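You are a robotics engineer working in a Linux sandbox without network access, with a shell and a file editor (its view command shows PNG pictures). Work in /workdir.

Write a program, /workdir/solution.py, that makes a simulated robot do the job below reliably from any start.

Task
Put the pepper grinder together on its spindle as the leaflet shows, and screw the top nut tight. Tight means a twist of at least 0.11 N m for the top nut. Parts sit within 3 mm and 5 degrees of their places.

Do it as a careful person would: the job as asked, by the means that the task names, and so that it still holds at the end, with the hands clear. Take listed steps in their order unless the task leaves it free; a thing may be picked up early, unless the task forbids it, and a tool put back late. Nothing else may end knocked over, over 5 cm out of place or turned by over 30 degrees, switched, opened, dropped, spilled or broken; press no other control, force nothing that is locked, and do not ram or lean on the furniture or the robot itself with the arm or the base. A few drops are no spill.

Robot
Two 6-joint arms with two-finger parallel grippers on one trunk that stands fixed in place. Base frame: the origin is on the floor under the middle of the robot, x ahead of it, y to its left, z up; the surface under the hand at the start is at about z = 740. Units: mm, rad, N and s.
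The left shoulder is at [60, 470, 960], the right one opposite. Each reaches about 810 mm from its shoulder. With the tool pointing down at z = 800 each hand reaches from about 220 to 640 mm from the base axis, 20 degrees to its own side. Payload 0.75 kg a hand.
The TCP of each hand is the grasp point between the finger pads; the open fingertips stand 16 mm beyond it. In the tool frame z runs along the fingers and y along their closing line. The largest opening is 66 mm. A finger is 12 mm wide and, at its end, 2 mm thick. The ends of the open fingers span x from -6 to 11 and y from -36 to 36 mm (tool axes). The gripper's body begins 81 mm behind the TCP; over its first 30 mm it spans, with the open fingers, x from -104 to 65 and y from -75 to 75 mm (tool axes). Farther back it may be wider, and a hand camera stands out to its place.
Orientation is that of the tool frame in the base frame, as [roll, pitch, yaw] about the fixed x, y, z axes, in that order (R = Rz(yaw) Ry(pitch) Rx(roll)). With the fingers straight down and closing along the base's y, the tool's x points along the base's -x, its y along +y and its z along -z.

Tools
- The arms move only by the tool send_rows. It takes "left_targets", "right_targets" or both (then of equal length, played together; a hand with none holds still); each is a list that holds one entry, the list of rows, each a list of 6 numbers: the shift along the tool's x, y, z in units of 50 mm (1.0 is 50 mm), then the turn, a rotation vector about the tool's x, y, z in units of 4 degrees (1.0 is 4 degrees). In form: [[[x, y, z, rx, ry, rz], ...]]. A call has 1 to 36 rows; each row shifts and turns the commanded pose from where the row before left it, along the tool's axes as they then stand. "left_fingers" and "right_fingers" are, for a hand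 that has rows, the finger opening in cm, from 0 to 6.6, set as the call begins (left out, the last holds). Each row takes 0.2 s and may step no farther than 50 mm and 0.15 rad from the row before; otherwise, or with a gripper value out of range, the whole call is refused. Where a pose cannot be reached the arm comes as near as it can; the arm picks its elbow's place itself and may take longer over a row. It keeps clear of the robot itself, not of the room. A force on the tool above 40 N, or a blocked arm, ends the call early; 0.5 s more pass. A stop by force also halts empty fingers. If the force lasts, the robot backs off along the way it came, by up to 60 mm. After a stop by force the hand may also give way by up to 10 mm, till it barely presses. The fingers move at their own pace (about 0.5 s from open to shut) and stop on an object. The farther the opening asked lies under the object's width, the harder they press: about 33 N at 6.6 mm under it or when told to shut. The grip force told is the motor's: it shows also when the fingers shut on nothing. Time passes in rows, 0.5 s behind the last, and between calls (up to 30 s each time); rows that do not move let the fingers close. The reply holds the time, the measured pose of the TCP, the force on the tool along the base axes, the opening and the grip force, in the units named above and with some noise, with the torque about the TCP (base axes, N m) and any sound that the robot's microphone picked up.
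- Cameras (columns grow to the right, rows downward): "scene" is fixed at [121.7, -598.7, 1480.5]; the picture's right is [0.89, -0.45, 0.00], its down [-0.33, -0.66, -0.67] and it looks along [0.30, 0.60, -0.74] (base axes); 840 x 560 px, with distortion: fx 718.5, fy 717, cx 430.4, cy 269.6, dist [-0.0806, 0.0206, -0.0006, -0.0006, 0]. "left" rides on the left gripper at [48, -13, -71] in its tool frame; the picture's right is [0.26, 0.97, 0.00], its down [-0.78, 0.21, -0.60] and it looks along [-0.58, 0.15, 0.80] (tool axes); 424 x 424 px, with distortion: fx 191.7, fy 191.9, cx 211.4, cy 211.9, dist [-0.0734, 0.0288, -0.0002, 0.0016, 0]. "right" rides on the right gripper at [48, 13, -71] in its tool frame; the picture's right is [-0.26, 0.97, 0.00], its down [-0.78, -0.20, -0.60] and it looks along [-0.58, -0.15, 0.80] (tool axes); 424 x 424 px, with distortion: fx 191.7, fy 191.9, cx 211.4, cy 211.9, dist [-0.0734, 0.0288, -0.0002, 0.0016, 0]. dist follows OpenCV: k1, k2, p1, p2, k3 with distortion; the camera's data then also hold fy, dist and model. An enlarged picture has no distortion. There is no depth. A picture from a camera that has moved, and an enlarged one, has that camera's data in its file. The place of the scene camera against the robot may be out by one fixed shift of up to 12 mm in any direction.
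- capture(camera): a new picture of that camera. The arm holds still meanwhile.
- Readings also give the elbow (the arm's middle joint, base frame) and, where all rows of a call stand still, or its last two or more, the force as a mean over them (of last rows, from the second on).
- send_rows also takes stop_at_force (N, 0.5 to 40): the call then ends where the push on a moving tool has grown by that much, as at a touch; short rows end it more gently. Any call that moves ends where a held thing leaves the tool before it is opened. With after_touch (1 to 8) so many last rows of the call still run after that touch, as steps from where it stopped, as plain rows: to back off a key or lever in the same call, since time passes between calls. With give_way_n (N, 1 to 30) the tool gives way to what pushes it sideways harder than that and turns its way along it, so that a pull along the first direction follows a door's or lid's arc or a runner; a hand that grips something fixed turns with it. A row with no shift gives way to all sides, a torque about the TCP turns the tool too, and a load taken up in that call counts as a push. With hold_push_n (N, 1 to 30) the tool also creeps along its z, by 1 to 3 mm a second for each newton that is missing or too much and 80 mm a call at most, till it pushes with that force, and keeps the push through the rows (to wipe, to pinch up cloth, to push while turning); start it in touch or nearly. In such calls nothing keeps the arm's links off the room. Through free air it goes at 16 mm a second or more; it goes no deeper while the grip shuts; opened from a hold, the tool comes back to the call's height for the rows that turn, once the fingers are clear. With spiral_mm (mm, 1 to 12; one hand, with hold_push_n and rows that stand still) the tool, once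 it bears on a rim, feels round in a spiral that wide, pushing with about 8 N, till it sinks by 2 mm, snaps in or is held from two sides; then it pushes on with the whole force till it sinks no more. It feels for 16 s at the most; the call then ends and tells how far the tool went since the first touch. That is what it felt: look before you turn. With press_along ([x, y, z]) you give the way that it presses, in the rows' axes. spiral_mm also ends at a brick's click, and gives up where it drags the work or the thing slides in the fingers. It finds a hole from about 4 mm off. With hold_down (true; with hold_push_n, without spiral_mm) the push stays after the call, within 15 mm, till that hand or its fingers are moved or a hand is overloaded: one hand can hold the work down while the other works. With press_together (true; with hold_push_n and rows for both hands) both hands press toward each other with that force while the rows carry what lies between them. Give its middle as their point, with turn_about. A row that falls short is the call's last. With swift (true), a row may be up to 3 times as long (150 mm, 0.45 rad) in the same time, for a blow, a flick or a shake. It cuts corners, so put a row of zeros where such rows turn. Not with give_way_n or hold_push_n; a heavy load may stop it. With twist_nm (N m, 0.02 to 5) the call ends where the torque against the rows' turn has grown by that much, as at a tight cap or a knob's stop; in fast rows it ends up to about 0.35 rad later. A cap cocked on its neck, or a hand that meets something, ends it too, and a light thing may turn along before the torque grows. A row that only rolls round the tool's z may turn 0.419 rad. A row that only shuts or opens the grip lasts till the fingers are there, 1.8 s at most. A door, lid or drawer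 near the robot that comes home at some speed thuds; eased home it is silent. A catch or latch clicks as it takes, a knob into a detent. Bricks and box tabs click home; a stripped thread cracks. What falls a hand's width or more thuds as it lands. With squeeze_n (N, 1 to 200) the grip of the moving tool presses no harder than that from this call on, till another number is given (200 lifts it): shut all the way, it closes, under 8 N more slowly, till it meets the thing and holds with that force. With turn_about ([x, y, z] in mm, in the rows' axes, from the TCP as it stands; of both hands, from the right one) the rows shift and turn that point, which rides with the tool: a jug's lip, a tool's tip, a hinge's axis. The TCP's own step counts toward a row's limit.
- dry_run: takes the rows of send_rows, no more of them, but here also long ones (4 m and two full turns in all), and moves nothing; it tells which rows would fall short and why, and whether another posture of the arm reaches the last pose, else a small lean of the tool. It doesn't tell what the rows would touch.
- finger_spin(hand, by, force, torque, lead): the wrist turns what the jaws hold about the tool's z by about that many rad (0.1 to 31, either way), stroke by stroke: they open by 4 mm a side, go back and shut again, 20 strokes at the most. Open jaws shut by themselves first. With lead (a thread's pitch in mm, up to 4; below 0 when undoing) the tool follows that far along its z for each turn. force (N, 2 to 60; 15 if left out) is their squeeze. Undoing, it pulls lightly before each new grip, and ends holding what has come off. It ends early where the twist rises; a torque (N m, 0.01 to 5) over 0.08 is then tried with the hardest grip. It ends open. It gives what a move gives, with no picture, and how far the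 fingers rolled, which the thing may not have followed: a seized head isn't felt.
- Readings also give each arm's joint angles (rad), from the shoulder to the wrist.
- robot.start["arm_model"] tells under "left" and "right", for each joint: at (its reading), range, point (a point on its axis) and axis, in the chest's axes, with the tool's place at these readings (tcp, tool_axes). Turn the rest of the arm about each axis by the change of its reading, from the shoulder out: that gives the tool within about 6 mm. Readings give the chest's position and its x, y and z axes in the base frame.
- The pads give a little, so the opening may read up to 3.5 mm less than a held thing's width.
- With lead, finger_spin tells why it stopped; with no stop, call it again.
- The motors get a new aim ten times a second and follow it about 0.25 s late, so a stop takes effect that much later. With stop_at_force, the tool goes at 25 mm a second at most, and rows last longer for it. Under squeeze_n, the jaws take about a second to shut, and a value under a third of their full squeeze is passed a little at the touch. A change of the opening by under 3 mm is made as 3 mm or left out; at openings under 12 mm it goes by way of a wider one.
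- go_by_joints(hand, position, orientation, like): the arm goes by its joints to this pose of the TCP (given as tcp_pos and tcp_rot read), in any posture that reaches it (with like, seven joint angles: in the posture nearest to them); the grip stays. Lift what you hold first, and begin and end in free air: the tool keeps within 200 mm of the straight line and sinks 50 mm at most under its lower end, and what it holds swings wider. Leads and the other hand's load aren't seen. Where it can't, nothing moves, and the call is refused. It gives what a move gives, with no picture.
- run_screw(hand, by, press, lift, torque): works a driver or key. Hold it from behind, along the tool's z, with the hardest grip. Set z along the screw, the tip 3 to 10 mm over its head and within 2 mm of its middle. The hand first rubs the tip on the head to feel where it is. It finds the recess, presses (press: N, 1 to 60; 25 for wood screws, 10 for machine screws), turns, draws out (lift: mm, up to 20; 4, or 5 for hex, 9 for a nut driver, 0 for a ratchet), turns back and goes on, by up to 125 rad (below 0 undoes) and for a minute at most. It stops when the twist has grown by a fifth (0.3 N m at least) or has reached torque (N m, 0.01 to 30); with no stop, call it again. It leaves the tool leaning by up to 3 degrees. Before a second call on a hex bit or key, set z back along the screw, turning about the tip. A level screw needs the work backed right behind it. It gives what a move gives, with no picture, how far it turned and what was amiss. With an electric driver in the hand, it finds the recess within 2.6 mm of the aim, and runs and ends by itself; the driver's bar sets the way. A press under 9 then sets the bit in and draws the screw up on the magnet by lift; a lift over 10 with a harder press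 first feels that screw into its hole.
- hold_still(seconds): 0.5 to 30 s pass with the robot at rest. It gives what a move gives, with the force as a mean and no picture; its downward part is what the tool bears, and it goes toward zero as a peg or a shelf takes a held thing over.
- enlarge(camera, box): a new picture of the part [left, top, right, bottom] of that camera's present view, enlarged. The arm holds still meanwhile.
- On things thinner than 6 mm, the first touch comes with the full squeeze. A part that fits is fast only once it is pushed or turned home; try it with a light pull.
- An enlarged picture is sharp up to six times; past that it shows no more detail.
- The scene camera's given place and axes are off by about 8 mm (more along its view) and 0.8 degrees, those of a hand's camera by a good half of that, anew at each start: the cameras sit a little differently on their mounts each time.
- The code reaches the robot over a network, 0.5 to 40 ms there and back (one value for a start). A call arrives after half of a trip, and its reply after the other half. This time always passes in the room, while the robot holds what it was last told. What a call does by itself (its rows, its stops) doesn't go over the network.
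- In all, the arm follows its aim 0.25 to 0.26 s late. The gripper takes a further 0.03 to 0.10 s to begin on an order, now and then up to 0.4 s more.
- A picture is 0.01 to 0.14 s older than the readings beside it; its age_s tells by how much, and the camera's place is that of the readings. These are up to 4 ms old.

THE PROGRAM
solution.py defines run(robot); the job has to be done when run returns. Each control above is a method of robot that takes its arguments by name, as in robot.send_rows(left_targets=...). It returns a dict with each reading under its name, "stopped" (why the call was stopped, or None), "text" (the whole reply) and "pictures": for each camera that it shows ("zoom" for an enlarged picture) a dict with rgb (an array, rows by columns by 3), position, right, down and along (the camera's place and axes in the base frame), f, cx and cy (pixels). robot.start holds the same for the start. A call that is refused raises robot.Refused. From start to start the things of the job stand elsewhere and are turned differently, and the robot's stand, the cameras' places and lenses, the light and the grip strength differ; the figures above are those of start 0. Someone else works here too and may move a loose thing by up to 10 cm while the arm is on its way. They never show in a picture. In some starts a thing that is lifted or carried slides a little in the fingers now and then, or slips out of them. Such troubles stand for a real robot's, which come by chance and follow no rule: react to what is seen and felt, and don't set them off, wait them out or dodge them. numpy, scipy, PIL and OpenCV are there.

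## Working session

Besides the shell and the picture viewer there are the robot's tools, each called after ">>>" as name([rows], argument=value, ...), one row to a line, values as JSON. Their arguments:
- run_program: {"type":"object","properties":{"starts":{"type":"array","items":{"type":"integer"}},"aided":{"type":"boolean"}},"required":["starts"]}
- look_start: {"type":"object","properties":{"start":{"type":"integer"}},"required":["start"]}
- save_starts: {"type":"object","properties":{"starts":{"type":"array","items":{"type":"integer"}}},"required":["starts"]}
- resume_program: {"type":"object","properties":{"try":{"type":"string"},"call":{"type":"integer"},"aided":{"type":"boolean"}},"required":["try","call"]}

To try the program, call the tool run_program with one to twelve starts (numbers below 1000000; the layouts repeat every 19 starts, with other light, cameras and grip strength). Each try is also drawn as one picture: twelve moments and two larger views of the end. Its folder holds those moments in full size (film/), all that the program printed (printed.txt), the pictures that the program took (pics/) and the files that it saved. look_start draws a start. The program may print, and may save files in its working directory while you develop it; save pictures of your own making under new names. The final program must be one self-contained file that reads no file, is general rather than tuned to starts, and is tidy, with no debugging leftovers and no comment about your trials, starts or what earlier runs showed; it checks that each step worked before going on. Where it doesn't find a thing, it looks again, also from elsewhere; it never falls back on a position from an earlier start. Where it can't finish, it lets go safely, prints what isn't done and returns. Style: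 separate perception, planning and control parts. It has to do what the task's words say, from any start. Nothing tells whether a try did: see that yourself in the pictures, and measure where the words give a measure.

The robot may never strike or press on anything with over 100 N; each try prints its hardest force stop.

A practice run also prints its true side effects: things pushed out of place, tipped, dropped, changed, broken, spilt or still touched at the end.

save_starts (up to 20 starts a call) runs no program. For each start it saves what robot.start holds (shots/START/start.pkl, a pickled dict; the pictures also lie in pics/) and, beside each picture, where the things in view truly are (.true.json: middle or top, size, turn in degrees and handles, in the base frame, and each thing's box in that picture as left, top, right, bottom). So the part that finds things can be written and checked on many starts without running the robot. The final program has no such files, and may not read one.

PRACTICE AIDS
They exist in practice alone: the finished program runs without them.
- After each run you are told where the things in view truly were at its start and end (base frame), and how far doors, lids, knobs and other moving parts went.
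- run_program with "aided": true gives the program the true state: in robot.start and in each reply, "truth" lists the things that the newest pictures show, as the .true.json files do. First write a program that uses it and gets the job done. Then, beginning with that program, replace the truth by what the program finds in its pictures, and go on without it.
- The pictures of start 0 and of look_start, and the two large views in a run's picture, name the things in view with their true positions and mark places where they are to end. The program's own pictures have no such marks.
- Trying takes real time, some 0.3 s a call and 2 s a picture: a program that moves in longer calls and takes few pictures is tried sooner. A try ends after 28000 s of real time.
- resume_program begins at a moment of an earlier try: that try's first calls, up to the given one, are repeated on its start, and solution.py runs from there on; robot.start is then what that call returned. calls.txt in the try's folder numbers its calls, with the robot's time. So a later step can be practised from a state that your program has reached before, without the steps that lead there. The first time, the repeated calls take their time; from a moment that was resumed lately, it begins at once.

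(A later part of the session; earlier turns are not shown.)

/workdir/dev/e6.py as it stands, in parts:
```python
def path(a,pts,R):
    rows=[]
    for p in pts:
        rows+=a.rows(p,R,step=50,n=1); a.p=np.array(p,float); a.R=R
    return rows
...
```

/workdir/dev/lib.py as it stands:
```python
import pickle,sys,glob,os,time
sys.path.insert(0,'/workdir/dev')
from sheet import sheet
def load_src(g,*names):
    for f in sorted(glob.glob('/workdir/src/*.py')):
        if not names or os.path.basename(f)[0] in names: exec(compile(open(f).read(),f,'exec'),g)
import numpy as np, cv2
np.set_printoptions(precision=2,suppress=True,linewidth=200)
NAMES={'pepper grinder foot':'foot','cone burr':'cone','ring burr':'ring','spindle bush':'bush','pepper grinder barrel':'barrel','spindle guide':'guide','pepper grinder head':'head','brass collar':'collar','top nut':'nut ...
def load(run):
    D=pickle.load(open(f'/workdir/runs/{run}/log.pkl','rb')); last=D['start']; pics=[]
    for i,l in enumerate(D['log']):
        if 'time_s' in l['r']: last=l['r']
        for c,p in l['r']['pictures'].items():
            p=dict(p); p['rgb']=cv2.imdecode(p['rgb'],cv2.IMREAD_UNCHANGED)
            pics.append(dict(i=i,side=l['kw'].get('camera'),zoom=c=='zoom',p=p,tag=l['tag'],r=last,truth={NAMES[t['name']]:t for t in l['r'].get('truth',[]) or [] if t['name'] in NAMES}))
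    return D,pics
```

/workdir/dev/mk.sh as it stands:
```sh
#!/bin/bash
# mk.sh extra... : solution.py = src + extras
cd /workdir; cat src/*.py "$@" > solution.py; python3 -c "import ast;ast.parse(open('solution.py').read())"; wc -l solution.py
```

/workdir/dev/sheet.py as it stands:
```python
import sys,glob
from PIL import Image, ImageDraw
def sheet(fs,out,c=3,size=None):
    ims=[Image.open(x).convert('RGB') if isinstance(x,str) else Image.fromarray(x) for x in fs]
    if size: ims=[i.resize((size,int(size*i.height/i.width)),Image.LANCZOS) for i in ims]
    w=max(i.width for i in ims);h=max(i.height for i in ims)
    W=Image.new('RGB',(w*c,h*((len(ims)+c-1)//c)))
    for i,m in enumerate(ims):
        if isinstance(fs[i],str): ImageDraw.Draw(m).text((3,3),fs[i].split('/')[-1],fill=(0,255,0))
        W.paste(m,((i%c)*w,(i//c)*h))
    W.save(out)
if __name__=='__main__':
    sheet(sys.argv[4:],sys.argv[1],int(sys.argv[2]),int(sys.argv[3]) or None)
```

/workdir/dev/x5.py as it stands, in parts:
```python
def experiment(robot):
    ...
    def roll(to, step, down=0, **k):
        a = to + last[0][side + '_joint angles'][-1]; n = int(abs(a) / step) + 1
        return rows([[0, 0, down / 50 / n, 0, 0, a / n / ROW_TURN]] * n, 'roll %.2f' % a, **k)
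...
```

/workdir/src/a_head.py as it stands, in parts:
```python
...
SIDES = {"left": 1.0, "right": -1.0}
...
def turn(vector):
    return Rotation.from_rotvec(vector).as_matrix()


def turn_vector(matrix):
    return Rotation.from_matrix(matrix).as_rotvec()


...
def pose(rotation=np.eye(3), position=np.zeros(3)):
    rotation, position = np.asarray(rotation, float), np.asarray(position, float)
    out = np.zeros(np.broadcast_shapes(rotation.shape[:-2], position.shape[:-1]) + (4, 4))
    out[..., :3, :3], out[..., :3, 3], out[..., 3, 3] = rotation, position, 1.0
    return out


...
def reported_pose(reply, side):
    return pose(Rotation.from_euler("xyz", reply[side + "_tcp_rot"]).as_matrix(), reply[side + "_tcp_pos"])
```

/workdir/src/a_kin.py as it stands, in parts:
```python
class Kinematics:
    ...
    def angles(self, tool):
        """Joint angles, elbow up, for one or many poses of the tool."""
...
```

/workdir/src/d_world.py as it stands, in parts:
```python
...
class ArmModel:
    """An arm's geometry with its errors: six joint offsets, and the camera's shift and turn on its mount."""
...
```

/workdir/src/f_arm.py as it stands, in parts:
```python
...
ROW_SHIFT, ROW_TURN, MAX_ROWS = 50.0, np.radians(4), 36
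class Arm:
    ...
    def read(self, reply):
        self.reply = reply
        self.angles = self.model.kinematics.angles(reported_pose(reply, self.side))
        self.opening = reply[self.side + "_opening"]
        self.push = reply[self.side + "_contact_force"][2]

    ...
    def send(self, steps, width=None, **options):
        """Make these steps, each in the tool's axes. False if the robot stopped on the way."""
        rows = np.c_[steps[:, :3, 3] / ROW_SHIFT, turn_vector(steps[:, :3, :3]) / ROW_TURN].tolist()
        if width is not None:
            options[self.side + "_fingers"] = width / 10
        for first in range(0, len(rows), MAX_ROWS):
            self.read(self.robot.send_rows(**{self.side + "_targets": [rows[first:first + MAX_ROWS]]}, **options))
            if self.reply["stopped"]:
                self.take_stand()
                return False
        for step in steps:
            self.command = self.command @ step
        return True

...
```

>>> run_program(starts=[0,1,2,3,4,11], aided=true)

```text
start 0: the program ran to its end; ended at 92 s after 141 calls; force stops 0; side effects: none; picture: runs/019_start0/film.png
truly, at the start (base frame, mm): pepper grinder foot middle [365.0, -232.0, 823.0], turned 71.0 degrees; cone burr middle [375.0, 82.0, 749.0], turned -31.0 degrees; ring burr middle [383.0, 151.0, 748.0], turned 47.0 degrees; spindle bush middle [439.0, 180.0, 752.0], turned -103.0 degrees; pepper grinder barrel middle [354.0, -19.0, 787.0], turned 121.0 degrees; spindle guide middle [459.0, -281.0, 747.0], turned -118.0 degrees; pepper grinder head middle [455.0, -135.0, 756.0], turned -163.0 degrees; brass collar middle [534.0, 24.0, 744.0], turned -46.0 degrees; top nut middle [462.0, -17.0, 750.0], turned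 127.0 degrees; leaflet middle [674.0, -165.0, 873.0], turned -90.0 degrees
truly, at the end (base frame, mm): pepper grinder foot middle [365.0, -232.0, 823.0], turned 71.0 degrees; cone burr middle [375.0, 82.0, 749.0], turned -31.0 degrees; ring burr middle [383.0, 151.0, 748.0], turned 47.0 degrees; spindle bush middle [439.0, 180.0, 752.0], turned -103.0 degrees; pepper grinder barrel middle [354.0, -19.0, 787.0], turned 121.0 degrees; spindle guide middle [459.0, -281.0, 747.0], turned -118.0 degrees; pepper grinder head middle [455.0, -135.0, 756.0], turned -163.0 degrees; brass collar middle [534.0, 24.0, 744.0], turned -46.0 degrees; top nut middle [462.0, -17.0, 750.0], turned 127.0 degrees; leaflet middle [674.0, -165.0, 873.0], turned -90.0 degrees
in follow
    commands.extend(between(commands[-1], command, np.arange(1, count + 1) / count))
                                                   ~~~~~~~~~^^^^^^^^^^^^^^
numpy._core._exceptions._ArrayMemoryError: Unable to allocate 111. GiB for an array with shape (14899182398,) and data type int64

start 1: the program did not end by itself; ended at 94 s after 130 calls; force stops 0; side effects: none; picture: runs/019_start1/film.png
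truly, at the start (base frame, mm): pepper grinder foot middle [432.0, -123.0, 823.0], turned 78.0 degrees; cone burr middle [454.0, 38.0, 749.0], turned -13.0 degrees; ring burr middle [349.0, 104.0, 748.0], turned 73.0 degrees; spindle bush middle [338.0, 22.0, 752.0], turned 64.0 degrees; pepper grinder barrel middle [424.0, 141.0, 787.0], turned 17.0 degrees; spindle guide middle [276.0, -190.0, 747.0], turned -118.0 degrees; pepper grinder head middle [367.0, 280.0, 756.0], turned -107.0 degrees; brass collar middle [475.0, -243.0, 744.0], turned 159.0 degrees; top nut middle [382.0, -19.0, 750.0], turned 21.0 degrees; leaflet middle [624.0, -65.0, 873.0], turned -90.0 degrees; fountain tower middle [790.0, -85.0, 824.0], turned 90.0 degrees; fountain auger middle [785.0, 10.0, 829.0], turned 90.0 degrees; leaflet middle [616.0, 360.0, 873.0], turned 90.0 degrees
truly, at the end (base frame, mm): pepper grinder foot middle [432.0, -123.0, 823.0], turned 78.0 degrees; cone burr middle [454.0, 38.0, 749.0], turned -13.0 degrees; ring burr middle [349.0, 104.0, 748.0], turned 73.0 degrees; spindle bush middle [338.0, 22.0, 752.0], turned 64.0 degrees; pepper grinder barrel middle [424.0, 141.0, 787.0], turned 17.0 degrees; spindle guide middle [276.0, -190.0, 747.0], turned -118.0 degrees; pepper grinder head middle [367.0, 280.0, 756.0], turned -107.0 degrees; brass collar middle [475.0, -243.0, 744.0], turned 159.0 degrees; top nut middle [382.0, -19.0, 750.0], turned 21.0 degrees; leaflet middle [624.0, -65.0, 873.0], turned -90.0 degrees; fountain auger middle [785.0, 10.0, 829.0], turned 90.0 degrees; fountain tower middle [790.0, -85.0, 824.0], turned 90.0 degrees; leaflet middle [616.0, 360.0, 873.0], turned 90.0 degrees; fountain base middle [815.0, 150.0,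 791.0], turned 90.0 degrees

start 2: the program ran to its end; ended at 90 s after 135 calls; force stops 0; side effects: none; picture: runs/019_start2/film.png
truly, at the start (base frame, mm): pepper grinder foot middle [340.0, 161.0, 823.0], turned -146.0 degrees; cone burr middle [486.0, 37.0, 749.0], turned -58.0 degrees; ring burr middle [481.0, -183.0, 748.0], turned 147.0 degrees; spindle bush middle [462.0, 176.0, 752.0], turned -172.0 degrees; pepper grinder barrel middle [448.0, 416.0, 787.0], turned 173.0 degrees; spindle guide middle [392.0, -183.0, 747.0], turned -133.0 degrees; pepper grinder head middle [497.0, 320.0, 756.0], turned 5.0 degrees; brass collar middle [535.0, -28.0, 744.0], turned -61.0 degrees; top nut middle [532.0, 136.0, 750.0], turned 123.0 degrees; leaflet middle [674.0, -15.0, 873.0], turned -90.0 degrees; leaflet middle [666.0, 410.0, 873.0], turned 90.0 degrees
truly, at the end (base frame, mm): ring burr middle [481.0, -183.0, 748.0], turned 147.0 degrees; spindle bush middle [462.0, 176.0, 752.0], turned -172.0 degrees; pepper grinder barrel middle [448.0, 416.0, 787.0], turned 173.0 degrees; spindle guide middle [392.0, -183.0, 747.0], turned -133.0 degrees; pepper grinder head middle [497.0, 320.0, 756.0], turned 5.0 degrees; brass collar middle [535.0, -28.0, 744.0], turned -61.0 degrees; top nut middle [532.0, 136.0, 750.0], turned 123.0 degrees; leaflet middle [674.0, -15.0, 873.0], turned -90.0 degrees; fountain tower middle [840.0, -35.0, 824.0], turned 90.0 degrees; fountain base middle [865.0, 200.0, 791.0], turned 90.0 degrees
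cone burr: it is not where it was
 follow
    commands.extend(between(commands[-1], command, np.arange(1, count + 1) / count))
                                                   ~~~~~~~~~^^^^^^^^^^^^^^
numpy._core._exceptions._ArrayMemoryError: Unable to allocate 10.4 TiB for an array with shape (1430024788955,) and data type int64

start 3: the program ran to its end; ended at 128 s after 171 calls; force stops 1, the hardest at 47 N; side effects: pm barrel is still touched; picture: runs/019_start3/film.png
truly, at the start (base frame, mm): pepper grinder foot middle [451.0, -107.0, 823.0], turned 143.0 degrees; cone burr middle [337.0, -277.0, 749.0], turned -127.0 degrees; ring burr middle [452.0, 137.0, 748.0], turned -158.0 degrees; spindle bush middle [345.0, -21.0, 752.0], turned -116.0 degrees; pepper grinder barrel middle [332.0, 124.0, 787.0], turned -81.0 degrees; spindle guide middle [342.0, -117.0, 747.0], turned 50.0 degrees; pepper grinder head middle [408.0, 24.0, 756.0], turned 157.0 degrees; brass collar middle [479.0, -4.0, 744.0], turned 5.0 degrees; top nut middle [428.0, -315.0, 750.0], turned -94.0 degrees; leaflet middle [674.0, -115.0, 873.0], turned -90.0 degrees; leaflet middle [666.0, 310.0, 873.0], turned 90.0 degrees
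truly, at the end (base frame, mm): pepper grinder foot middle [451.0, -108.0, 823.0], turned 143.0 degrees; cone burr middle [452.0, -108.0, 768.0], turned -136.0 degrees; ring burr middle [452.0, 137.0, 748.0], turned -158.0 degrees; spindle bush middle [345.0, -21.0, 752.0], turned -116.0 degrees; pepper grinder barrel middle [330.0, 127.0, 788.0], turned -84.0 degrees; spindle guide middle [342.0, -117.0, 747.0], turned 50.0 degrees; pepper grinder head middle [408.0, 24.0, 756.0], turned 157.0 degrees; brass collar middle [479.0, -4.0, 744.0], turned 5.0 degrees; top nut middle [428.0, -315.0, 750.0], turned -94.0 degrees; leaflet middle [674.0, -115.0, 873.0], turned -90.0 degrees; leaflet middle [666.0, 310.0, 873.0], turned 90.0 degrees
Not done: the right hand has no clear way

start 4: the program ran to its end; ended at 638 s after 724 calls; force stops 2, the hardest at 40 N; side effects: none; picture: runs/019_start4/film.png
truly, at the start (base frame, mm): pepper grinder foot middle [413.0, -79.0, 823.0], turned -168.0 degrees; cone burr middle [348.0, 215.0, 749.0], turned -23.0 degrees; ring burr middle [523.0, 2.0, 748.0], turned 78.0 degrees; spindle bush middle [309.0, -21.0, 752.0], turned 127.0 degrees; pepper grinder barrel middle [373.0, 120.0, 787.0], turned 156.0 degrees; spindle guide middle [421.0, -225.0, 747.0], turned 1.0 degrees; pepper grinder head middle [484.0, 193.0, 756.0], turned 66.0 degrees; brass collar middle [388.0, -3.0, 744.0], turned 85.0 degrees; top nut middle [423.0, 41.0, 750.0], turned -64.0 degrees; leaflet middle [666.0, 310.0, 873.0], turned 90.0 degrees
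truly, at the end (base frame, mm): pepper grinder foot middle [413.0, -79.0, 823.0], turned -168.0 degrees; ring burr middle [523.0, 2.0, 748.0], turned 78.0 degrees; spindle bush middle [309.0, -21.0, 752.0], turned 127.0 degrees; pepper grinder barrel middle [373.0, 120.0, 787.0], turned 156.0 degrees; spindle guide middle [421.0, -225.0, 747.0], turned 1.0 degrees; pepper grinder head middle [484.0, 193.0, 756.0], turned 66.0 degrees; brass collar middle [388.0, -3.0, 744.0], turned 85.0 degrees; top nut middle [423.0, 41.0, 750.0], turned -64.0 degrees
foot: the fingers did not come to it
Not done: the right hand has no clear way

start 11: the simulator could not run this start; take another
```

```bash
cd /workdir && python3 - <<'E'
p='src/f_arm.py'; s=open(p).read()
s=s.replace('''        rows = np.c_[steps[:, :3, 3] / ROW_SHIFT, turn_vector(steps[:, :3, :3]) / ROW_TURN].tolist()
''','''        shifts, turns = steps[:, :3, 3], turn_vector(steps[:, :3, :3])
        rows = np.c_[shifts / ROW_SHIFT, turns / ROW_TURN].tolist()
''').replace("        for step in steps:\n","        for step in pose(turn(turns), shifts):\n")
open(p,'w').write(s)
E
dev/mk.sh dev/dbg.py; rm -rf runs/019_*/log.pkl runs/019_*/pics; df -h /workdir | tail -1; du -sh runs
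```

```text
1535 solution.py
/dev/vda        252G  3.2G   78G   4% /
1.7G	runs
```

>>> run_program(starts=[0,1,3,4,11], aided=true)

```text
start 0: the program ran to its end; ended at 299 s after 335 calls; force stops 0; side effects: none; picture: runs/020_start0/film.png
truly, at the start (base frame, mm): pepper grinder foot middle [365.0, -232.0, 823.0], turned 71.0 degrees; cone burr middle [375.0, 82.0, 749.0], turned -31.0 degrees; ring burr middle [383.0, 151.0, 748.0], turned 47.0 degrees; spindle bush middle [439.0, 180.0, 752.0], turned -103.0 degrees; pepper grinder barrel middle [354.0, -19.0, 787.0], turned 121.0 degrees; spindle guide middle [459.0, -281.0, 747.0], turned -118.0 degrees; pepper grinder head middle [455.0, -135.0, 756.0], turned -163.0 degrees; brass collar middle [534.0, 24.0, 744.0], turned -46.0 degrees; top nut middle [462.0, -17.0, 750.0], turned 127.0 degrees; leaflet middle [674.0, -165.0, 873.0], turned -90.0 degrees
truly, at the end (base frame, mm): pepper grinder foot middle [419.0, 36.0, 823.0], turned 56.0 degrees; cone burr middle [420.0, 36.0, 768.0], turned -47.0 degrees; ring burr middle [421.0, 37.0, 767.0], turned -59.0 degrees; spindle bush middle [419.0, 36.0, 789.0], turned -167.0 degrees; pepper grinder barrel middle [355.0, -20.0, 787.0], turned 123.0 degrees; spindle guide middle [459.0, -281.0, 747.0], turned -118.0 degrees; pepper grinder head middle [455.0, -135.0, 756.0], turned -163.0 degrees; brass collar middle [534.0, 24.0, 744.0], turned -46.0 degrees; leaflet middle [674.0, -165.0, 873.0], turned -90.0 degrees; leaflet middle [666.0, 260.0, 873.0], turned 90.0 degrees
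barrel: the fingers did not close on it
barrel: the fingers did not close on it
barrel: the fingers did not close on it
barrel: the fingers did not close on it
barrel: the fingers did not close on it
barrel: the fingers did not close on it
Not done: the barrel could not be put in its place

start 1: the program ran to its end; ended at 185 s after 256 calls; force stops 0; side effects: pm cone is still touched; picture: runs/020_start1/film.png
truly, at the start (base frame, mm): pepper grinder foot middle [432.0, -123.0, 823.0], turned 78.0 degrees; cone burr middle [454.0, 38.0, 749.0], turned -13.0 degrees; ring burr middle [349.0, 104.0, 748.0], turned 73.0 degrees; spindle bush middle [338.0, 22.0, 752.0], turned 64.0 degrees; pepper grinder barrel middle [424.0, 141.0, 787.0], turned 17.0 degrees; spindle guide middle [276.0, -190.0, 747.0], turned -118.0 degrees; pepper grinder head middle [367.0, 280.0, 756.0], turned -107.0 degrees; brass collar middle [475.0, -243.0, 744.0], turned 159.0 degrees; top nut middle [382.0, -19.0, 750.0], turned 21.0 degrees; leaflet middle [624.0, -65.0, 873.0], turned -90.0 degrees; fountain tower middle [790.0, -85.0, 824.0], turned 90.0 degrees; fountain auger middle [785.0, 10.0, 829.0], turned 90.0 degrees; leaflet middle [616.0, 360.0, 873.0], turned 90.0 degrees
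truly, at the end (base frame, mm): pepper grinder foot middle [282.0, -46.0, 823.0], turned 88.0 degrees; cone burr middle [281.0, -47.0, 926.0], turned 44.0 degrees; ring burr middle [349.0, 104.0, 748.0], turned 73.0 degrees; spindle bush middle [338.0, 22.0, 752.0], turned 64.0 degrees; pepper grinder barrel middle [424.0, 141.0, 787.0], turned 17.0 degrees; spindle guide middle [276.0, -190.0, 747.0], turned -118.0 degrees; pepper grinder head middle [367.0, 280.0, 756.0], turned -107.0 degrees; brass collar middle [475.0, -243.0, 744.0], turned 159.0 degrees; top nut middle [382.0, -19.0, 750.0], turned 21.0 degrees; leaflet middle [624.0, -65.0, 873.0], turned -90.0 degrees; leaflet middle [616.0, 360.0, 873.0], turned 90.0 degrees
cone burr: it did not go onto the spindle
Not done: held

start 3: the program ran to its end; ended at 829 s after 761 calls; force stops 0; side effects: none; picture: runs/020_start3/film.png
truly, at the start (base frame, mm): pepper grinder foot middle [451.0, -107.0, 823.0], turned 143.0 degrees; cone burr middle [337.0, -277.0, 749.0], turned -127.0 degrees; ring burr middle [452.0, 137.0, 748.0], turned -158.0 degrees; spindle bush middle [345.0, -21.0, 752.0], turned -116.0 degrees; pepper grinder barrel middle [332.0, 124.0, 787.0], turned -81.0 degrees; spindle guide middle [342.0, -117.0, 747.0], turned 50.0 degrees; pepper grinder head middle [408.0, 24.0, 756.0], turned 157.0 degrees; brass collar middle [479.0, -4.0, 744.0], turned 5.0 degrees; top nut middle [428.0, -315.0, 750.0], turned -94.0 degrees; leaflet middle [674.0, -115.0, 873.0], turned -90.0 degrees; leaflet middle [666.0, 310.0, 873.0], turned 90.0 degrees
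truly, at the end (base frame, mm): pepper grinder foot middle [538.0, -8.0, 766.0], turned -13.0 degrees; cone burr middle [524.0, -58.0, 767.0], turned -178.0 degrees; ring burr middle [525.0, -56.0, 767.0], turned -14.0 degrees; pepper grinder barrel middle [532.0, -29.0, 767.0], turned -15.0 degrees; top nut middle [559.0, 73.0, 764.0], turned 166.0 degrees

start 4: the program ran to its end; ended at 98 s after 152 calls; force stops 0; side effects: pm foot is still touched; pm foot does not stay where it was left; picture: runs/020_start4/film.png
truly, at the start (base frame, mm): pepper grinder foot middle [413.0, -79.0, 823.0], turned -168.0 degrees; cone burr middle [348.0, 215.0, 749.0], turned -23.0 degrees; ring burr middle [523.0, 2.0, 748.0], turned 78.0 degrees; spindle bush middle [309.0, -21.0, 752.0], turned 127.0 degrees; pepper grinder barrel middle [373.0, 120.0, 787.0], turned 156.0 degrees; spindle guide middle [421.0, -225.0, 747.0], turned 1.0 degrees; pepper grinder head middle [484.0, 193.0, 756.0], turned 66.0 degrees; brass collar middle [388.0, -3.0, 744.0], turned 85.0 degrees; top nut middle [423.0, 41.0, 750.0], turned -64.0 degrees; leaflet middle [666.0, 310.0, 873.0], turned 90.0 degrees
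truly, at the end (base frame, mm): pepper grinder foot middle [329.0, 42.0, 846.0], turned -158.0 degrees; cone burr middle [348.0, 215.0, 749.0], turned -23.0 degrees; ring burr middle [523.0, 2.0, 748.0], turned 78.0 degrees; spindle bush middle [309.0, -21.0, 752.0], turned 127.0 degrees; pepper grinder barrel middle [373.0, 120.0, 787.0], turned 156.0 degrees; spindle guide middle [421.0, -225.0, 747.0], turned 1.0 degrees; pepper grinder head middle [484.0, 193.0, 756.0], turned 66.0 degrees; brass collar middle [388.0, -3.0, 744.0], turned 85.0 degrees; top nut middle [423.0, 41.0, 750.0], turned -64.0 degrees; leaflet middle [674.0, -115.0, 873.0], turned -90.0 degrees; leaflet middle [666.0, 310.0, 873.0], turned 90.0 degrees
foot: it is not seen in the fingers
Not done: held

start 11: the program ran to its end; ended at 652 s after 640 calls; force stops 0; side effects: pm head is still touched; pm nut is still touched; picture: runs/020_start11/film.png
truly, at the start (base frame, mm): pepper grinder foot middle [429.0, 18.0, 823.0], turned 94.0 degrees; cone burr middle [354.0, 116.0, 749.0], turned -3.0 degrees; ring burr middle [331.0, -205.0, 748.0], turned -64.0 degrees; spindle bush middle [438.0, 168.0, 752.0], turned 38.0 degrees; pepper grinder barrel middle [416.0, 239.0, 787.0], turned 176.0 degrees; spindle guide middle [453.0, -69.0, 747.0], turned -119.0 degrees; pepper grinder head middle [524.0, 306.0, 756.0], turned 79.0 degrees; brass collar middle [489.0, 154.0, 744.0], turned -25.0 degrees; top nut middle [461.0, 93.0, 750.0], turned -100.0 degrees; leaflet middle [674.0, -15.0, 873.0], turned -90.0 degrees; leaflet middle [666.0, 410.0, 873.0], turned 90.0 degrees
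truly, at the end (base frame, mm): pepper grinder foot middle [280.0, 472.0, 964.0], turned 11.0 degrees; pepper grinder barrel middle [281.0, 473.0, 942.0], turned 115.0 degrees; spindle guide middle [280.0, 470.0, 990.0], turned -155.0 degrees; pepper grinder head middle [280.0, 468.0, 1013.0], turned -78.0 degrees; brass collar middle [279.0, 466.0, 1033.0], turned -97.0 degrees; top nut middle [278.0, 466.0, 1048.0], turned -24.0 degrees
```

```bash
cd /workdir; echo == start11; awk '/SNAP screw/{f=1} f' runs/020_start11/out.txt | grep -E "ROLL|BEAR|true|locate|STOP|heard|let_go" | cut -c1-215 | head -70
```

```text
== start11
535     BEAR (5,) {} q5 0.01 [339.09   3.52 922.55] F [5.7, -11.2, 9.7] T [0.09, 0.14, 0.03] op 19.4 27.0
536     ROLL (2.6, 0.3) {'hold_push_n': 5, 'twist_nm': 0.2} q5 2.59 [340.21   3.23 921.49] F [5.4, -8.4, 12.0] T [0.13, 0.13, 0.02] op 19.4 26.9
538       l let_go rows 2 [338.58   5.71 917.61] miss [-1.33  1.69 -4.07] [ 0.8  0.4 -0.4] F [-8. 14. -3.] op 40.3
539       l let_go rows 2 [338.14   6.59 931.85] miss [ -1.76   2.57 -14.83] [ 1.5  0.9 -0.3] F [-4.  6. -5.] op 40.3
540     ROLL (-2.6, 0.41) {} q5 -2.58 [338.44   6.   935.15] F [-6.1, 10.4, -4.6] T [-0.21, -0.17, -0.01] op 40.3 0.0
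542     locate screw head 0.57 [337.96   4.13 873.77] d [-0.12  1.14  0.77] tilt 0.0
542       true ('foot', 338, 8, 823, 86, 0) ('nut', 338, 8, 912, 91, 0)
543     locate screw nut 0.69 [338.58   4.08 912.83] d [ 0.63 -0.05 -1.03] tilt 0.0
553     BEAR (5,) {} q5 -2.58 [339.83   3.79 922.85] F [8.1, -13.1, 9.3] T [0.2, 0.21, -0.05] op 20.0 26.9
554     ROLL (2.6, 0.3) {'hold_push_n': 5, 'twist_nm': 0.2} q5 2.60 [339.74   3.3  921.19] F [-1.2, 2.6, 5.6] T [-0.24, -0.1, 0.03] op 20.0 27.0
556       l let_go rows 2 [338.92   4.4  916.22] miss [-0.72  0.99 -4.96] [ 0.7  0.4 -0. ] F [-3.  7.  0.] op 40.9
557       l let_go rows 2 [337.67   6.17 932.65] miss [ -1.97   2.76 -13.53] [ 1.5  0.9 -0.1] F [-5.  8. -5.] op 40.9
558     ROLL (-2.6, 0.41) {} q5 -2.59 [338.38   4.97 935.27] F [7.6, -13.2, 3.4] T [0.22, 0.19, 0.03] op 40.9 0.1
560     locate screw head 0.57 [338.56   4.21 873.78] d [0.61 0.09 0.02] tilt 0.1
560       true ('foot', 339, 7, 823, 84, 0) ('nut', 339, 7, 912, 154, 0)
561     locate screw nut 0.74 [339.12   3.95 912.19] d [ 0.58 -0.27 -0.85] tilt 0.1
568     BEAR (5,) {} q5 -2.59 [340.24   3.58 922.45] F [4.7, -8.0, 7.5] T [-0.02, 0.02, -0.03] op 19.4 26.8
569     ROLL (2.6, 0.3) {'hold_push_n': 5, 'twist_nm': 0.2} q5 2.60 [341.27   2.49 920.69] F [0.9, -0.8, 12.2] T [-0.03, 0.13, 0.05] op 19.1 27.0
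574       l let_go rows 2 [339.53   4.58 920.04] miss [-0.3  0.3 -0.6] [0.1 0.1 0. ] F [ 2. -4.  5.] op 41.2
575       l let_go rows 2 [339.09   5.56 939.57] miss [-0.74  1.28 -6.06] [ 0.8  0.5 -0.1] F [-9. 15. -4.] op 41.2
576     ROLL (-2.6, 0.41) {} q5 -2.60 [339.6    4.77 939.57] F [3.3, -7.2, 1.2] T [-0.02, 0.06, 0.0] op 41.2 0.1
578     locate screw head 0.58 [339.83   3.11 873.52] d [ 1.29 -1.11 -0.26] tilt 0.1
578       true ('foot', 339, 7, 823, 84, 0) ('nut', 339, 7, 911, -140, 0)
579     locate screw nut 0.69 [339.59   3.68 910.92] d [-0.23  0.57 -1.04] tilt 0.1
590     BEAR (5,) {} q5 -2.60 [340.95   2.59 923.48] F [7.4, -13.3, 9.1] T [0.31, 0.23, 0.02] op 20.0 27.2
591     ROLL (2.6, 0.3) {'hold_push_n': 5, 'twist_nm': 0.2} q5 2.60 [341.88   3.29 921.51] F [-3.6, 6.8, 7.5] T [-0.04, 0.12, 0.05] op 19.7 27.7
593       l let_go rows 2 [341.38   3.08 917.9 ] miss [-0.5  -0.21 -3.61] [ 0.3  0.4 -0.3] F [ 1. -1.  4.] op 40.9
594       l let_go rows 2 [339.62   5.55 931.63] miss [ -2.26   2.26 -14.88] [ 1.3  1.  -0.4] F [-6.  9. -5.] op 40.9
595     ROLL (-2.6, 0.41) {} q5 -2.59 [340.73   3.47 937.96] F [-0.1, 0.8, 0.6] T [0.06, 0.02, -0.02] op 40.9 0.1
597     locate screw head 0.55 [340.38   2.88 873.88] d [ 0.57 -0.23  0.36] tilt 0.1
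597       true ('foot', 340, 7, 823, 81, 0) ('nut', 340, 7, 910, -80, 0)
598     locate screw nut 0.74 [341.03   3.22 910.63] d [ 0.67  0.34 -0.86] tilt 0.1
602     BEAR (5,) {} q5 -2.59 [342.03   2.5  920.77] F [7.6, -12.2, 10.2] T [0.15, 0.27, 0.02] op 19.7 27.4
603     ROLL (2.6, 0.3) {'hold_push_n': 5, 'twist_nm': 0.2} q5 2.60 [342.65   2.31 918.1 ] F [-2.6, 3.7, 6.5] T [-0.34, -0.17, -0.04] op 19.1 26.8
605       l let_go rows 2 [342.04   3.41 913.94] miss [-0.31  0.7  -4.04] [ 0.4  0.2 -0.2] F [ 1. -2.  4.] op 41.2
606       l let_go rows 2 [341.2    4.58 932.08] miss [ -1.14   1.88 -10.9 ] [ 1.1  0.7 -0.2] F [-9. 16. -3.] op 41.2
607     ROLL (-2.6, 0.41) {} q5 -2.59 [340.5    3.98 932.21] F [-5.9, 10.8, -3.2] T [-0.16, -0.08, 0.0] op 41.2 0.0
609     locate screw head 0.57 [341.02   2.96 874.05] d [0.66 0.08 0.17] tilt 0.1
609       true ('foot', 341, 7, 823, 81, 0) ('nut', 341, 7, 909, -9, 0)
610     locate screw nut 0.71 [341.52   3.34 909.87] d [ 0.52  0.38 -0.97] tilt 0.1
619     BEAR (5,) {} q5 -2.59 [342.7    1.79 919.33] F [7.5, -13.2, 9.9] T [0.19, 0.1, 0.05] op 19.4 26.8
620     ROLL (2.6, 0.3) {'hold_push_n': 5, 'twist_nm': 0.2} q5 2.59 [345.34   2.01 917.44] F [1.1, -1.7, 8.1] T [0.23, 0.14, 0.05] op 19.1 27.5
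622       l let_go rows 2 [344.42   3.79 912.87] miss [-0.82  1.59 -4.57] [ 0.8  0.5 -0.3] F [-7. 14. -2.] op 41.2
623       l let_go rows 2 [343.06   6.06 925.29] miss [ -2.18   3.86 -17.15] [ 1.7  1.  -0.4] F [-3.  5. -4.] op 41.2
624     ROLL (-2.6, 0.41) {} q5 -2.59 [344.17   3.97 932.44] F [0.2, -0.1, -1.2] T [-0.17, 0.0, -0.04] op 41.2 0.1
626     locate screw head 0.57 [343.93   1.54 873.42] d [ 2.92 -1.42 -0.63] tilt 0.1
626       true ('foot', 344, 6, 823, 74, 0) ('nut', 344, 6, 908, 46, 0)
627     locate screw nut 0.70 [344.24   2.05 908.83] d [ 0.33  0.5  -0.55] tilt 0.1
636     BEAR (22,) {} q5 -2.59 [346.47  -2.25 911.35] F [2.7, -4.4, 19.7] T [0.23, 0.28, 0.0] op 20.0 26.8
637    STOPPED send_rows stopped in row 7 (left hand): the torque grew by the amount asked; the commanded pose is now the measured one
637     ROLL (2.6, 0.15) {'hold_push_n': 22, 'twist_nm': 0.2} q5 -1.73 [344.35  -8.11 904.75] F [-0.2, 1.4, -0.9] T [-0.31, -0.03, -0.07] op 18.0 26.8
638       l let_go rows 2 [344.06  -8.42 906.3 ] miss [-0.29 -0.3   1.55] [-0.3  0.   0.4] F [ 5. -8.  3.] op 40.9
639       l let_go rows 2 [342.45  -4.68 916.88] miss [ -1.9    3.43 -12.86] [1.  0.8 0.3] F [ -5.   9. -10.] op 41.2
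```

```bash
cd /workdir && echo == start3; awk '/SNAP screw/{f=1} f' runs/020_start3/out.txt | grep -E "ROLL.*hold|true|locate.*nut|STOP|heard" | cut -c1-215 | head -48
```

```text
== start3
524     ROLL (2.6, 0.3) {'hold_push_n': 5, 'twist_nm': 0.2} q5 2.59 [ 455.63 -101.81  921.8 ] F [7.5, 8.8, 11.0] T [-0.24, 0.2, 0.0] op 19.1 33.1
530       true ('foot', 452, -106, 823, 139, 0) ('nut', 452, -106, 912, 141, 0)
531     locate screw nut 0.73 [ 456.72 -101.91  912.89] d [-0.14 -0.26 -0.81] tilt 0.1
540     ROLL (2.6, 0.3) {'hold_push_n': 5, 'twist_nm': 0.2} q5 2.60 [ 456.2  -100.52  921.1 ] F [3.4, 4.1, 6.2] T [-0.24, 0.18, -0.02] op 19.8 32.3
546       true ('foot', 453, -104, 823, 137, 0) ('nut', 453, -104, 912, -156, 0)
547     locate screw nut 0.73 [ 456.81 -100.99  911.82] d [-0.39 -0.55 -0.76] tilt 0.1
558     ROLL (2.6, 0.3) {'hold_push_n': 5, 'twist_nm': 0.2} q5 2.60 [456.83 -98.75 921.22] F [8.3, 9.9, 12.3] T [-0.17, 0.15, -0.02] op 19.1 33.0
565       true ('foot', 453, -104, 823, 136, 0) ('nut', 453, -104, 911, -90, 0)
566     locate screw nut 0.67 [ 456.81 -100.08  911.15] d [-0.3   0.43 -0.81] tilt 0.1
571     ROLL (2.6, 0.3) {'hold_push_n': 5, 'twist_nm': 0.2} q5 2.60 [457.13 -98.16 920.32] F [-2.4, -0.7, 11.5] T [-0.15, 0.1, 0.02] op 19.1 33.0
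579       true ('foot', 453, -103, 823, 135, 0) ('nut', 453, -103, 910, -34, 0)
580     locate screw nut 0.73 [457.16 -99.56 910.19] d [-0.25  0.39 -0.9 ] tilt 0.1
591     ROLL (2.6, 0.3) {'hold_push_n': 5, 'twist_nm': 0.2} q5 2.60 [457.1  -96.4  917.98] F [-4.1, -3.0, 5.4] T [0.2, -0.22, 0.03] op 19.8 32.7
597       true ('foot', 454, -100, 823, 129, 0) ('nut', 454, -100, 909, 29, 0)
598     locate screw nut 0.63 [458.22 -96.79 909.54] d [-0.26  0.37 -0.77] tilt 0.1
605     ROLL (2.6, 0.3) {'hold_push_n': 5, 'twist_nm': 0.2} q5 2.61 [458.24 -95.2  918.9 ] F [7.4, 9.4, 12.5] T [-0.14, 0.32, 0.0] op 19.1 32.9
612       true ('foot', 454, -99, 823, 127, 0) ('nut', 454, -99, 908, 92, 0)
613     locate screw nut 0.66 [458.13 -96.12 908.72] d [-0.43  0.22 -1.1 ] tilt 0.1
620     ROLL (2.6, 0.15) {'hold_push_n': 22, 'twist_nm': 0.2} q5 2.59 [461.63 -85.75 904.76] F [-3.9, -2.3, 23.7] T [0.47, 0.08, 0.06] op 18.4 32.8
634       true ('foot', 458, -91, 823, 97, 0) ('nut', 458, -91, 908, 141, 0)
635     locate screw nut 0.71 [462.02 -87.04 908.03] d [-0.56  0.23 -0.8 ] tilt 0.1
644     ROLL (2.6, 0.15) {'hold_push_n': 22, 'twist_nm': 0.2} q5 2.59 [479.1  -86.52 904.98] F [3.3, -0.3, 25.3] T [0.18, 0.39, 0.16] op 18.4 33.2
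659       true ('foot', 471, -77, 828, -7, 17) ('nut', 459, -57, 908, -173, 17)
660     locate screw nut 0.05 [462.75 -88.38 906.97] d [ 0.16 -1.11 -1.03] tilt 0.0
666     ROLL (2.6, 0.15) {'hold_push_n': 22, 'twist_nm': 0.2} q5 2.61 [467.15 -82.22 808.21] F [6.6, 8.7, 12.0] T [-0.54, 0.25, -0.01] op 0.0 23.4
675       true ('foot', 538, -8, 766, -13, 92) ('nut', 559, 73, 764, 166, 92)
675     locate screw nut 0.00 [462.59 -87.27 907.72] d [0. 0. 0.] tilt 0.0
681     ROLL (2.6, 0.15) {'hold_push_n': 22, 'twist_nm': 0.2} q5 2.61 [466.54 -89.07 800.47] F [-8.7, -8.8, 1.7] T [0.23, -0.11, -0.01] op 0.0 20.8
686       true ('foot', 538, -8, 766, -13, 92) ('nut', 559, 73, 764, 166, 92)
686     locate screw nut 0.00 [462.59 -87.27 907.72] d [0. 0. 0.] tilt 0.0
697     ROLL (2.6, 0.15) {'hold_push_n': 22, 'twist_nm': 0.2} q5 2.60 [465.52 -92.18 788.55] F [0.4, 0.8, 2.0] T [-0.02, 0.03, -0.02] op 0.0 24.8
702       true ('foot', 538, -8, 766, -13, 92) ('nut', 559, 73, 764, 166, 92)
702     locate screw nut 0.00 [462.59 -87.27 907.72] d [0. 0. 0.] tilt 0.0
711     ROLL (2.6, 0.15) {'hold_push_n': 22, 'twist_nm': 0.2} q5 2.62 [465.45 -90.41 789.77] F [-1.6, -1.0, 2.9] T [-0.22, 0.13, -0.01] op 0.0 20.5
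716       true ('foot', 538, -8, 766, -13, 92) ('nut', 559, 73, 764, 166, 92)
716     locate screw nut 0.00 [462.59 -87.27 907.72] d [-0.  0.  0.] tilt 0.0
728     ROLL (2.6, 0.15) {'hold_push_n': 22, 'twist_nm': 0.2} q5 2.61 [465.83 -91.88 792.78] F [-5.7, -5.2, 1.5] T [0.06, -0.1, 0.04] op 0.0 20.3
733       true ('foot', 538, -8, 766, -13, 92) ('nut', 559, 73, 764, 166, 92)
733     locate screw nut 0.00 [462.59 -87.27 907.72] d [-0.  0.  0.] tilt 0.0
745     ROLL (2.6, 0.15) {'hold_push_n': 22, 'twist_nm': 0.2} q5 2.62 [466.84 -92.31 789.65] F [-1.7, -2.1, 2.4] T [0.11, 0.02, -0.02] op 0.0 24.5
750       true ('foot', 538, -8, 766, -13, 92) ('nut', 559, 73, 764, 166, 92)
750     locate screw nut 0.00 [462.59 -87.27 907.72] d [0. 0. 0.] tilt 0.0
```

```bash
cd /workdir && echo == 0; awk '/SNAP barrel/{f=1} f' runs/020_start0/out.txt | head -14 | cut -c1-150; echo == 1; awk '/PICKED cone/{f=1} f' runs/020_start1/out.txt | head -36 | cut -c1-150; echo == 4; tail -9 runs/020_start4/out.txt | cut -c1-150; python3 - <<'E'
import sys; sys.path.insert(0,'/workdir/dev')
from lib import *
load_src(globals())
D=pickle.load(open('/workdir/runs/020_start4/log.pkl','rb'))
for s in SIDES:
    k=ArmModel(D['start'],s).kinematics; print(k.limits.T,k.upper,k.fore,k.hand,k.shoulder, k.angles(reported_pose(D['start'],s)), D['start'][s+'_joint angles'])
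E
OMP_NUM_THREADS=1 python3 - <<'E'
import pickle
D=pickle.load(open('/workdir/runs/020_start4/log.pkl','rb')); print([(f['call'],f['name']) for f in D['fits']])
E
```

```text
== 0
275 SNAP barrel
276       l go rows 18 [355.77 -21.22 878.54] miss [-0.23 -1.66  5.04] [-0.5  0.  -0.3] F [ 1. -2.  4.] op 66.0
278     locate look_at barrel 0.70 [354.74 -19.28 787.02] d [-0.42  0.13 -0.48] tilt 0.1
279       l pick rows 4 [355.12 -19.06 833.17] miss [-0.41  0.37  0.15] [-0.3  0.1 -0.2] F [ 0. -2.  6.] op 66.0
280       l settle rows 5 [356.76 -18.57 823.17] miss [ 1.23  0.86 -1.85] [ 0.3 -0.2  0.5] F [ 0. -1.  5.] op 66.0
281       l settle rows 5 [354.65 -19.68 822.4 ] miss [-0.87 -0.25 -2.62] [ 0.2  0.4 -0.1] F [ 0. -2.  4.] op 66.0
282       l settle rows 5 [354.84 -18.34 821.43] miss [-0.68  1.09 -3.59] [0.3 0.  0.1] F [ 4. -6.  2.] op 66.0
283       l settle rows 5 [354.97 -18.63 822.84] miss [-0.56  0.8  -2.18] [0.4 0.  0. ] F [ 4. -7.  2.] op 66.0
284       l settle rows 5 [354.1  -18.8  823.53] miss [-1.43  0.63 -1.49] [ 0.6  0.2 -0.3] F [ 1. -3.  0.] op 66.0
285       l settle rows 5 [355.04 -20.39 825.43] miss [-0.49 -0.96  0.41] [-0.2  0.2  0.1] F [ 4. -9.  0.] op 66.0
286       l pick rows 2 [355.77 -20.45 824.77] miss [ 0.25 -1.02 -0.25] [-0.3 -0.1  0.1] F [ 5. -8.  1.] op 49.6
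287       l pick rows 2 [355.4  -20.41 824.53] miss [-0.13 -0.98 -0.49] [-0.4  0.2  0. ] F [ 1. -3. -2.] op 65.6
288       l pick rows 3 [354.01 -16.3  858.92] miss [ -1.51   3.13 -14.1 ] [1.  0.5 0.4] F [ 0. -2. -7.] op 65.6
288 PRINT barrel: the fingers did not close on it
== 1
158 PICKED cone right tilt 30 yaw 50 grip at [ 1.12  0.37 13.58] axis [-0.5  -0.   -0.87] ([452.0, 37.0, 767.0], 1)
159       r go rows 12 [314.34 -41.76 940.75] miss [-0.22  0.05 -8.55] [-0.9  0.5 -0.2] F [ 8. 10. -4.] op 20.0
161     locate measure_hold cone 0.91 [312.76 -35.12 930.67] d [ 0.01 -0.12  0.07] tilt 0.0
161     hold [ 1.18  0.41 13.46] [-29.88  -0.22]
162     locate sight_tip base 0.87 [288.94 -45.05 750.18] d [ 0.15 -0.01 -0.21] tilt 0.1
162       true ('foot', 282, -46, 823, 88, 0) ('nut', 382, -19, 750, 21, 0)
163     locate sight_tip tip 0.74 [289.58 -45.27 908.01] d [ 0.66 -0.21  0.33] tilt 0.2
164       r go rows 5 [270.32 -59.7  943.31] miss [ 2.75 -0.79 -5.84] [-0.7  0.1  0.1] F [ 9. 12. -1.] op 20.0
166     locate measure_hold cone 0.84 [268.56 -53.06 933.28] d [ 0.    0.02 -0.  ] tilt 0.0
166     hold [ 1.17  0.4  13.47] [-29.84  -0.22]
167     locate sight_tip base 0.84 [288.84 -45.15 750.33] d [-0.09 -0.09  0.14] tilt 0.1
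167       true ('foot', 282, -46, 823, 88, 0) ('nut', 382, -19, 750, 21, 0)
168     locate sight_tip tip 0.69 [289.07 -45.48 908.16] d [ 0.24 -0.32  0.33] tilt 0.2
168   TIP [289.17 -44.66 907.42] ([282.0, -46.0, 823.0], 0)
169       r enter rows 6 [292.1  -49.33 942.59] miss [0.65 0.55 5.9 ] [ 0.2 -0.4  0.1] F [1. 2. 4.] op 20.0
170       r settle rows 5 [291.54 -50.31 928.95] miss [ 0.1  -0.42  0.27] [ 0.2 -0.5  0.2] F [1. 1. 4.] op 20.0
172     locate measure_hold cone 0.88 [290.07 -43.3  918.92] d [ 0.    0.01 -0.  ] tilt 0.0
172     hold [ 1.17  0.39 13.48] [-29.87  -0.21]
173       r enter rows 2 [291.5  -49.93 926.72] miss [ 0.06 -0.03  1.03] [ 0.3 -0.5  0.3] F [1. 0. 6.] op 20.0
174       r enter rows 1 [291.59 -49.75 926.79] miss [0.14 0.15 3.1 ] [ 0.4 -0.2 -0.1] F [ 0. -2.  7.] op 20.0
175       r enter rows 1 [291.85 -48.96 926.67] miss [0.4  0.93 4.98] [ 0.7 -0.1 -0.3] F [-0. -1. 10.] op 20.0
176       r enter rows 4 [291.05 -52.83 935.11] miss [ -0.39  -2.93 -16.58] [-1.4  1.1 -0.3] F [ 2.  1. -8.] op 20.0
176   ENTER cone False
177       r go rows 4 [312.87 -42.34 949.62] miss [-2.07 -0.99  1.27] [-0. -0.  0.] F [-9. -9. -2.] op 20.0
179     locate measure_hold cone 0.90 [311.06 -35.42 939.47] d [-0.   -0.02  0.01] tilt 0.2
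179     hold [ 1.18  0.4  13.46] [-30.04  -0.3 ]
180     locate sight_tip base 0.87 [288.55 -45.14 750.19] d [-0.62 -0.48  0.69] tilt 0.1
180       true ('foot', 282, -46, 823, 88, 0) ('nut', 382, -19, 750, 21, 0)
181     locate sight_tip tip 0.71 [288.58 -44.34 906.95] d [ 0.04  0.8  -0.74] tilt 0.3
182       r go rows 5 [270.39 -59.02 941.77] miss [ 2.44 -0.57 -6.42] [-0.7  0.2  0.2] F [ 9. 11. -1.] op 20.0
184     locate measure_hold cone 0.82 [268.61 -52.34 931.73] d [0. 0. 0.] tilt 0.0
184     hold [ 1.18  0.4  13.46] [-30.01  -0.32]
185     locate sight_tip base 0.84 [288.71 -45.11 750.19] d [ 0.18  0.04 -0.  ] tilt 0.1
185       true ('foot', 282, -46, 823, 88, 0) ('nut', 382, -19, 750, 21, 0)
186     locate sight_tip tip 0.73 [288.92 -45.4  908.05] d [ 0.21 -0.28  0.36] tilt 0.2
186   TIP [288.93 -44.94 907.65] ([282.0, -46.0, 823.0], 0)
== 4
146       r pick rows 2 [411.23 -76.97 866.12] miss [ 0.22  0.1  -0.58] [ 0.  -0.2  0.1] F [-2. -1.  5.] op 5.3
147       r pick rows 5 [407.34 -81.66 881.73] miss [ -3.68  -4.59 -19.97] [-1.7  1.2  0.1] F [ 1.  2. -7.] op 6.5
149     locate measure_hold foot 0.33 [405.11 -84.64 839.47] d [ 0.88  0.51 -0.51] tilt 0.2
149     hold [ 1.35 -0.48  0.11] [-19.88  -0.19]
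149 PICKED foot right tilt 20 yaw 50 grip at [ 1.35 -0.48  0.11] axis [-0.34 -0.   -0.94] ([407.0, -86.0, 824.0], 0)
150       r go rows 12 [327.58  45.17 903.24] miss [-0.78 -0.26  2.67] [-0.1  0.3  0.2] F [1. 2. 3.] op 5.3
152     locate measure_hold foot 0.28 [325.9   41.81 860.84] d [-0.73 -1.01  0.08] tilt 1.0
152 PRINT foot: it is not seen in the fingers
152 PRINT Not done: held
[[-3.05 -3.19 -0.16 -3.05 -1.83 -3.06]
 [ 3.05 -0.15  2.91  3.05  2.2   3.05]] 305.8781620188011 299.9769657823746 199.82006906214394 [ 59.9 469.9 960.1] [-0.89 -1.17  1.22 -0.    1.53 -0.89] [0.892, 0.209, 0.0, 1.415, 0.0, 1.531, 0.888]
[[-3.05 -3.19 -0.16 -3.05 -1.83 -3.05]
 [ 3.05 -0.15  2.91  3.05  2.2   3.06]] 305.8923666912923 299.9208228849741 199.71867714362625 [  59.9 -470.1  960.1] [ 1.07 -1.05  0.95 -0.    1.68  1.06] [1.065, 0.33, 0.0, 1.143, 0.0, 1.682, 1.059]
[(143, 'base'), (149, 'foot'), (152, 'foot')]
```

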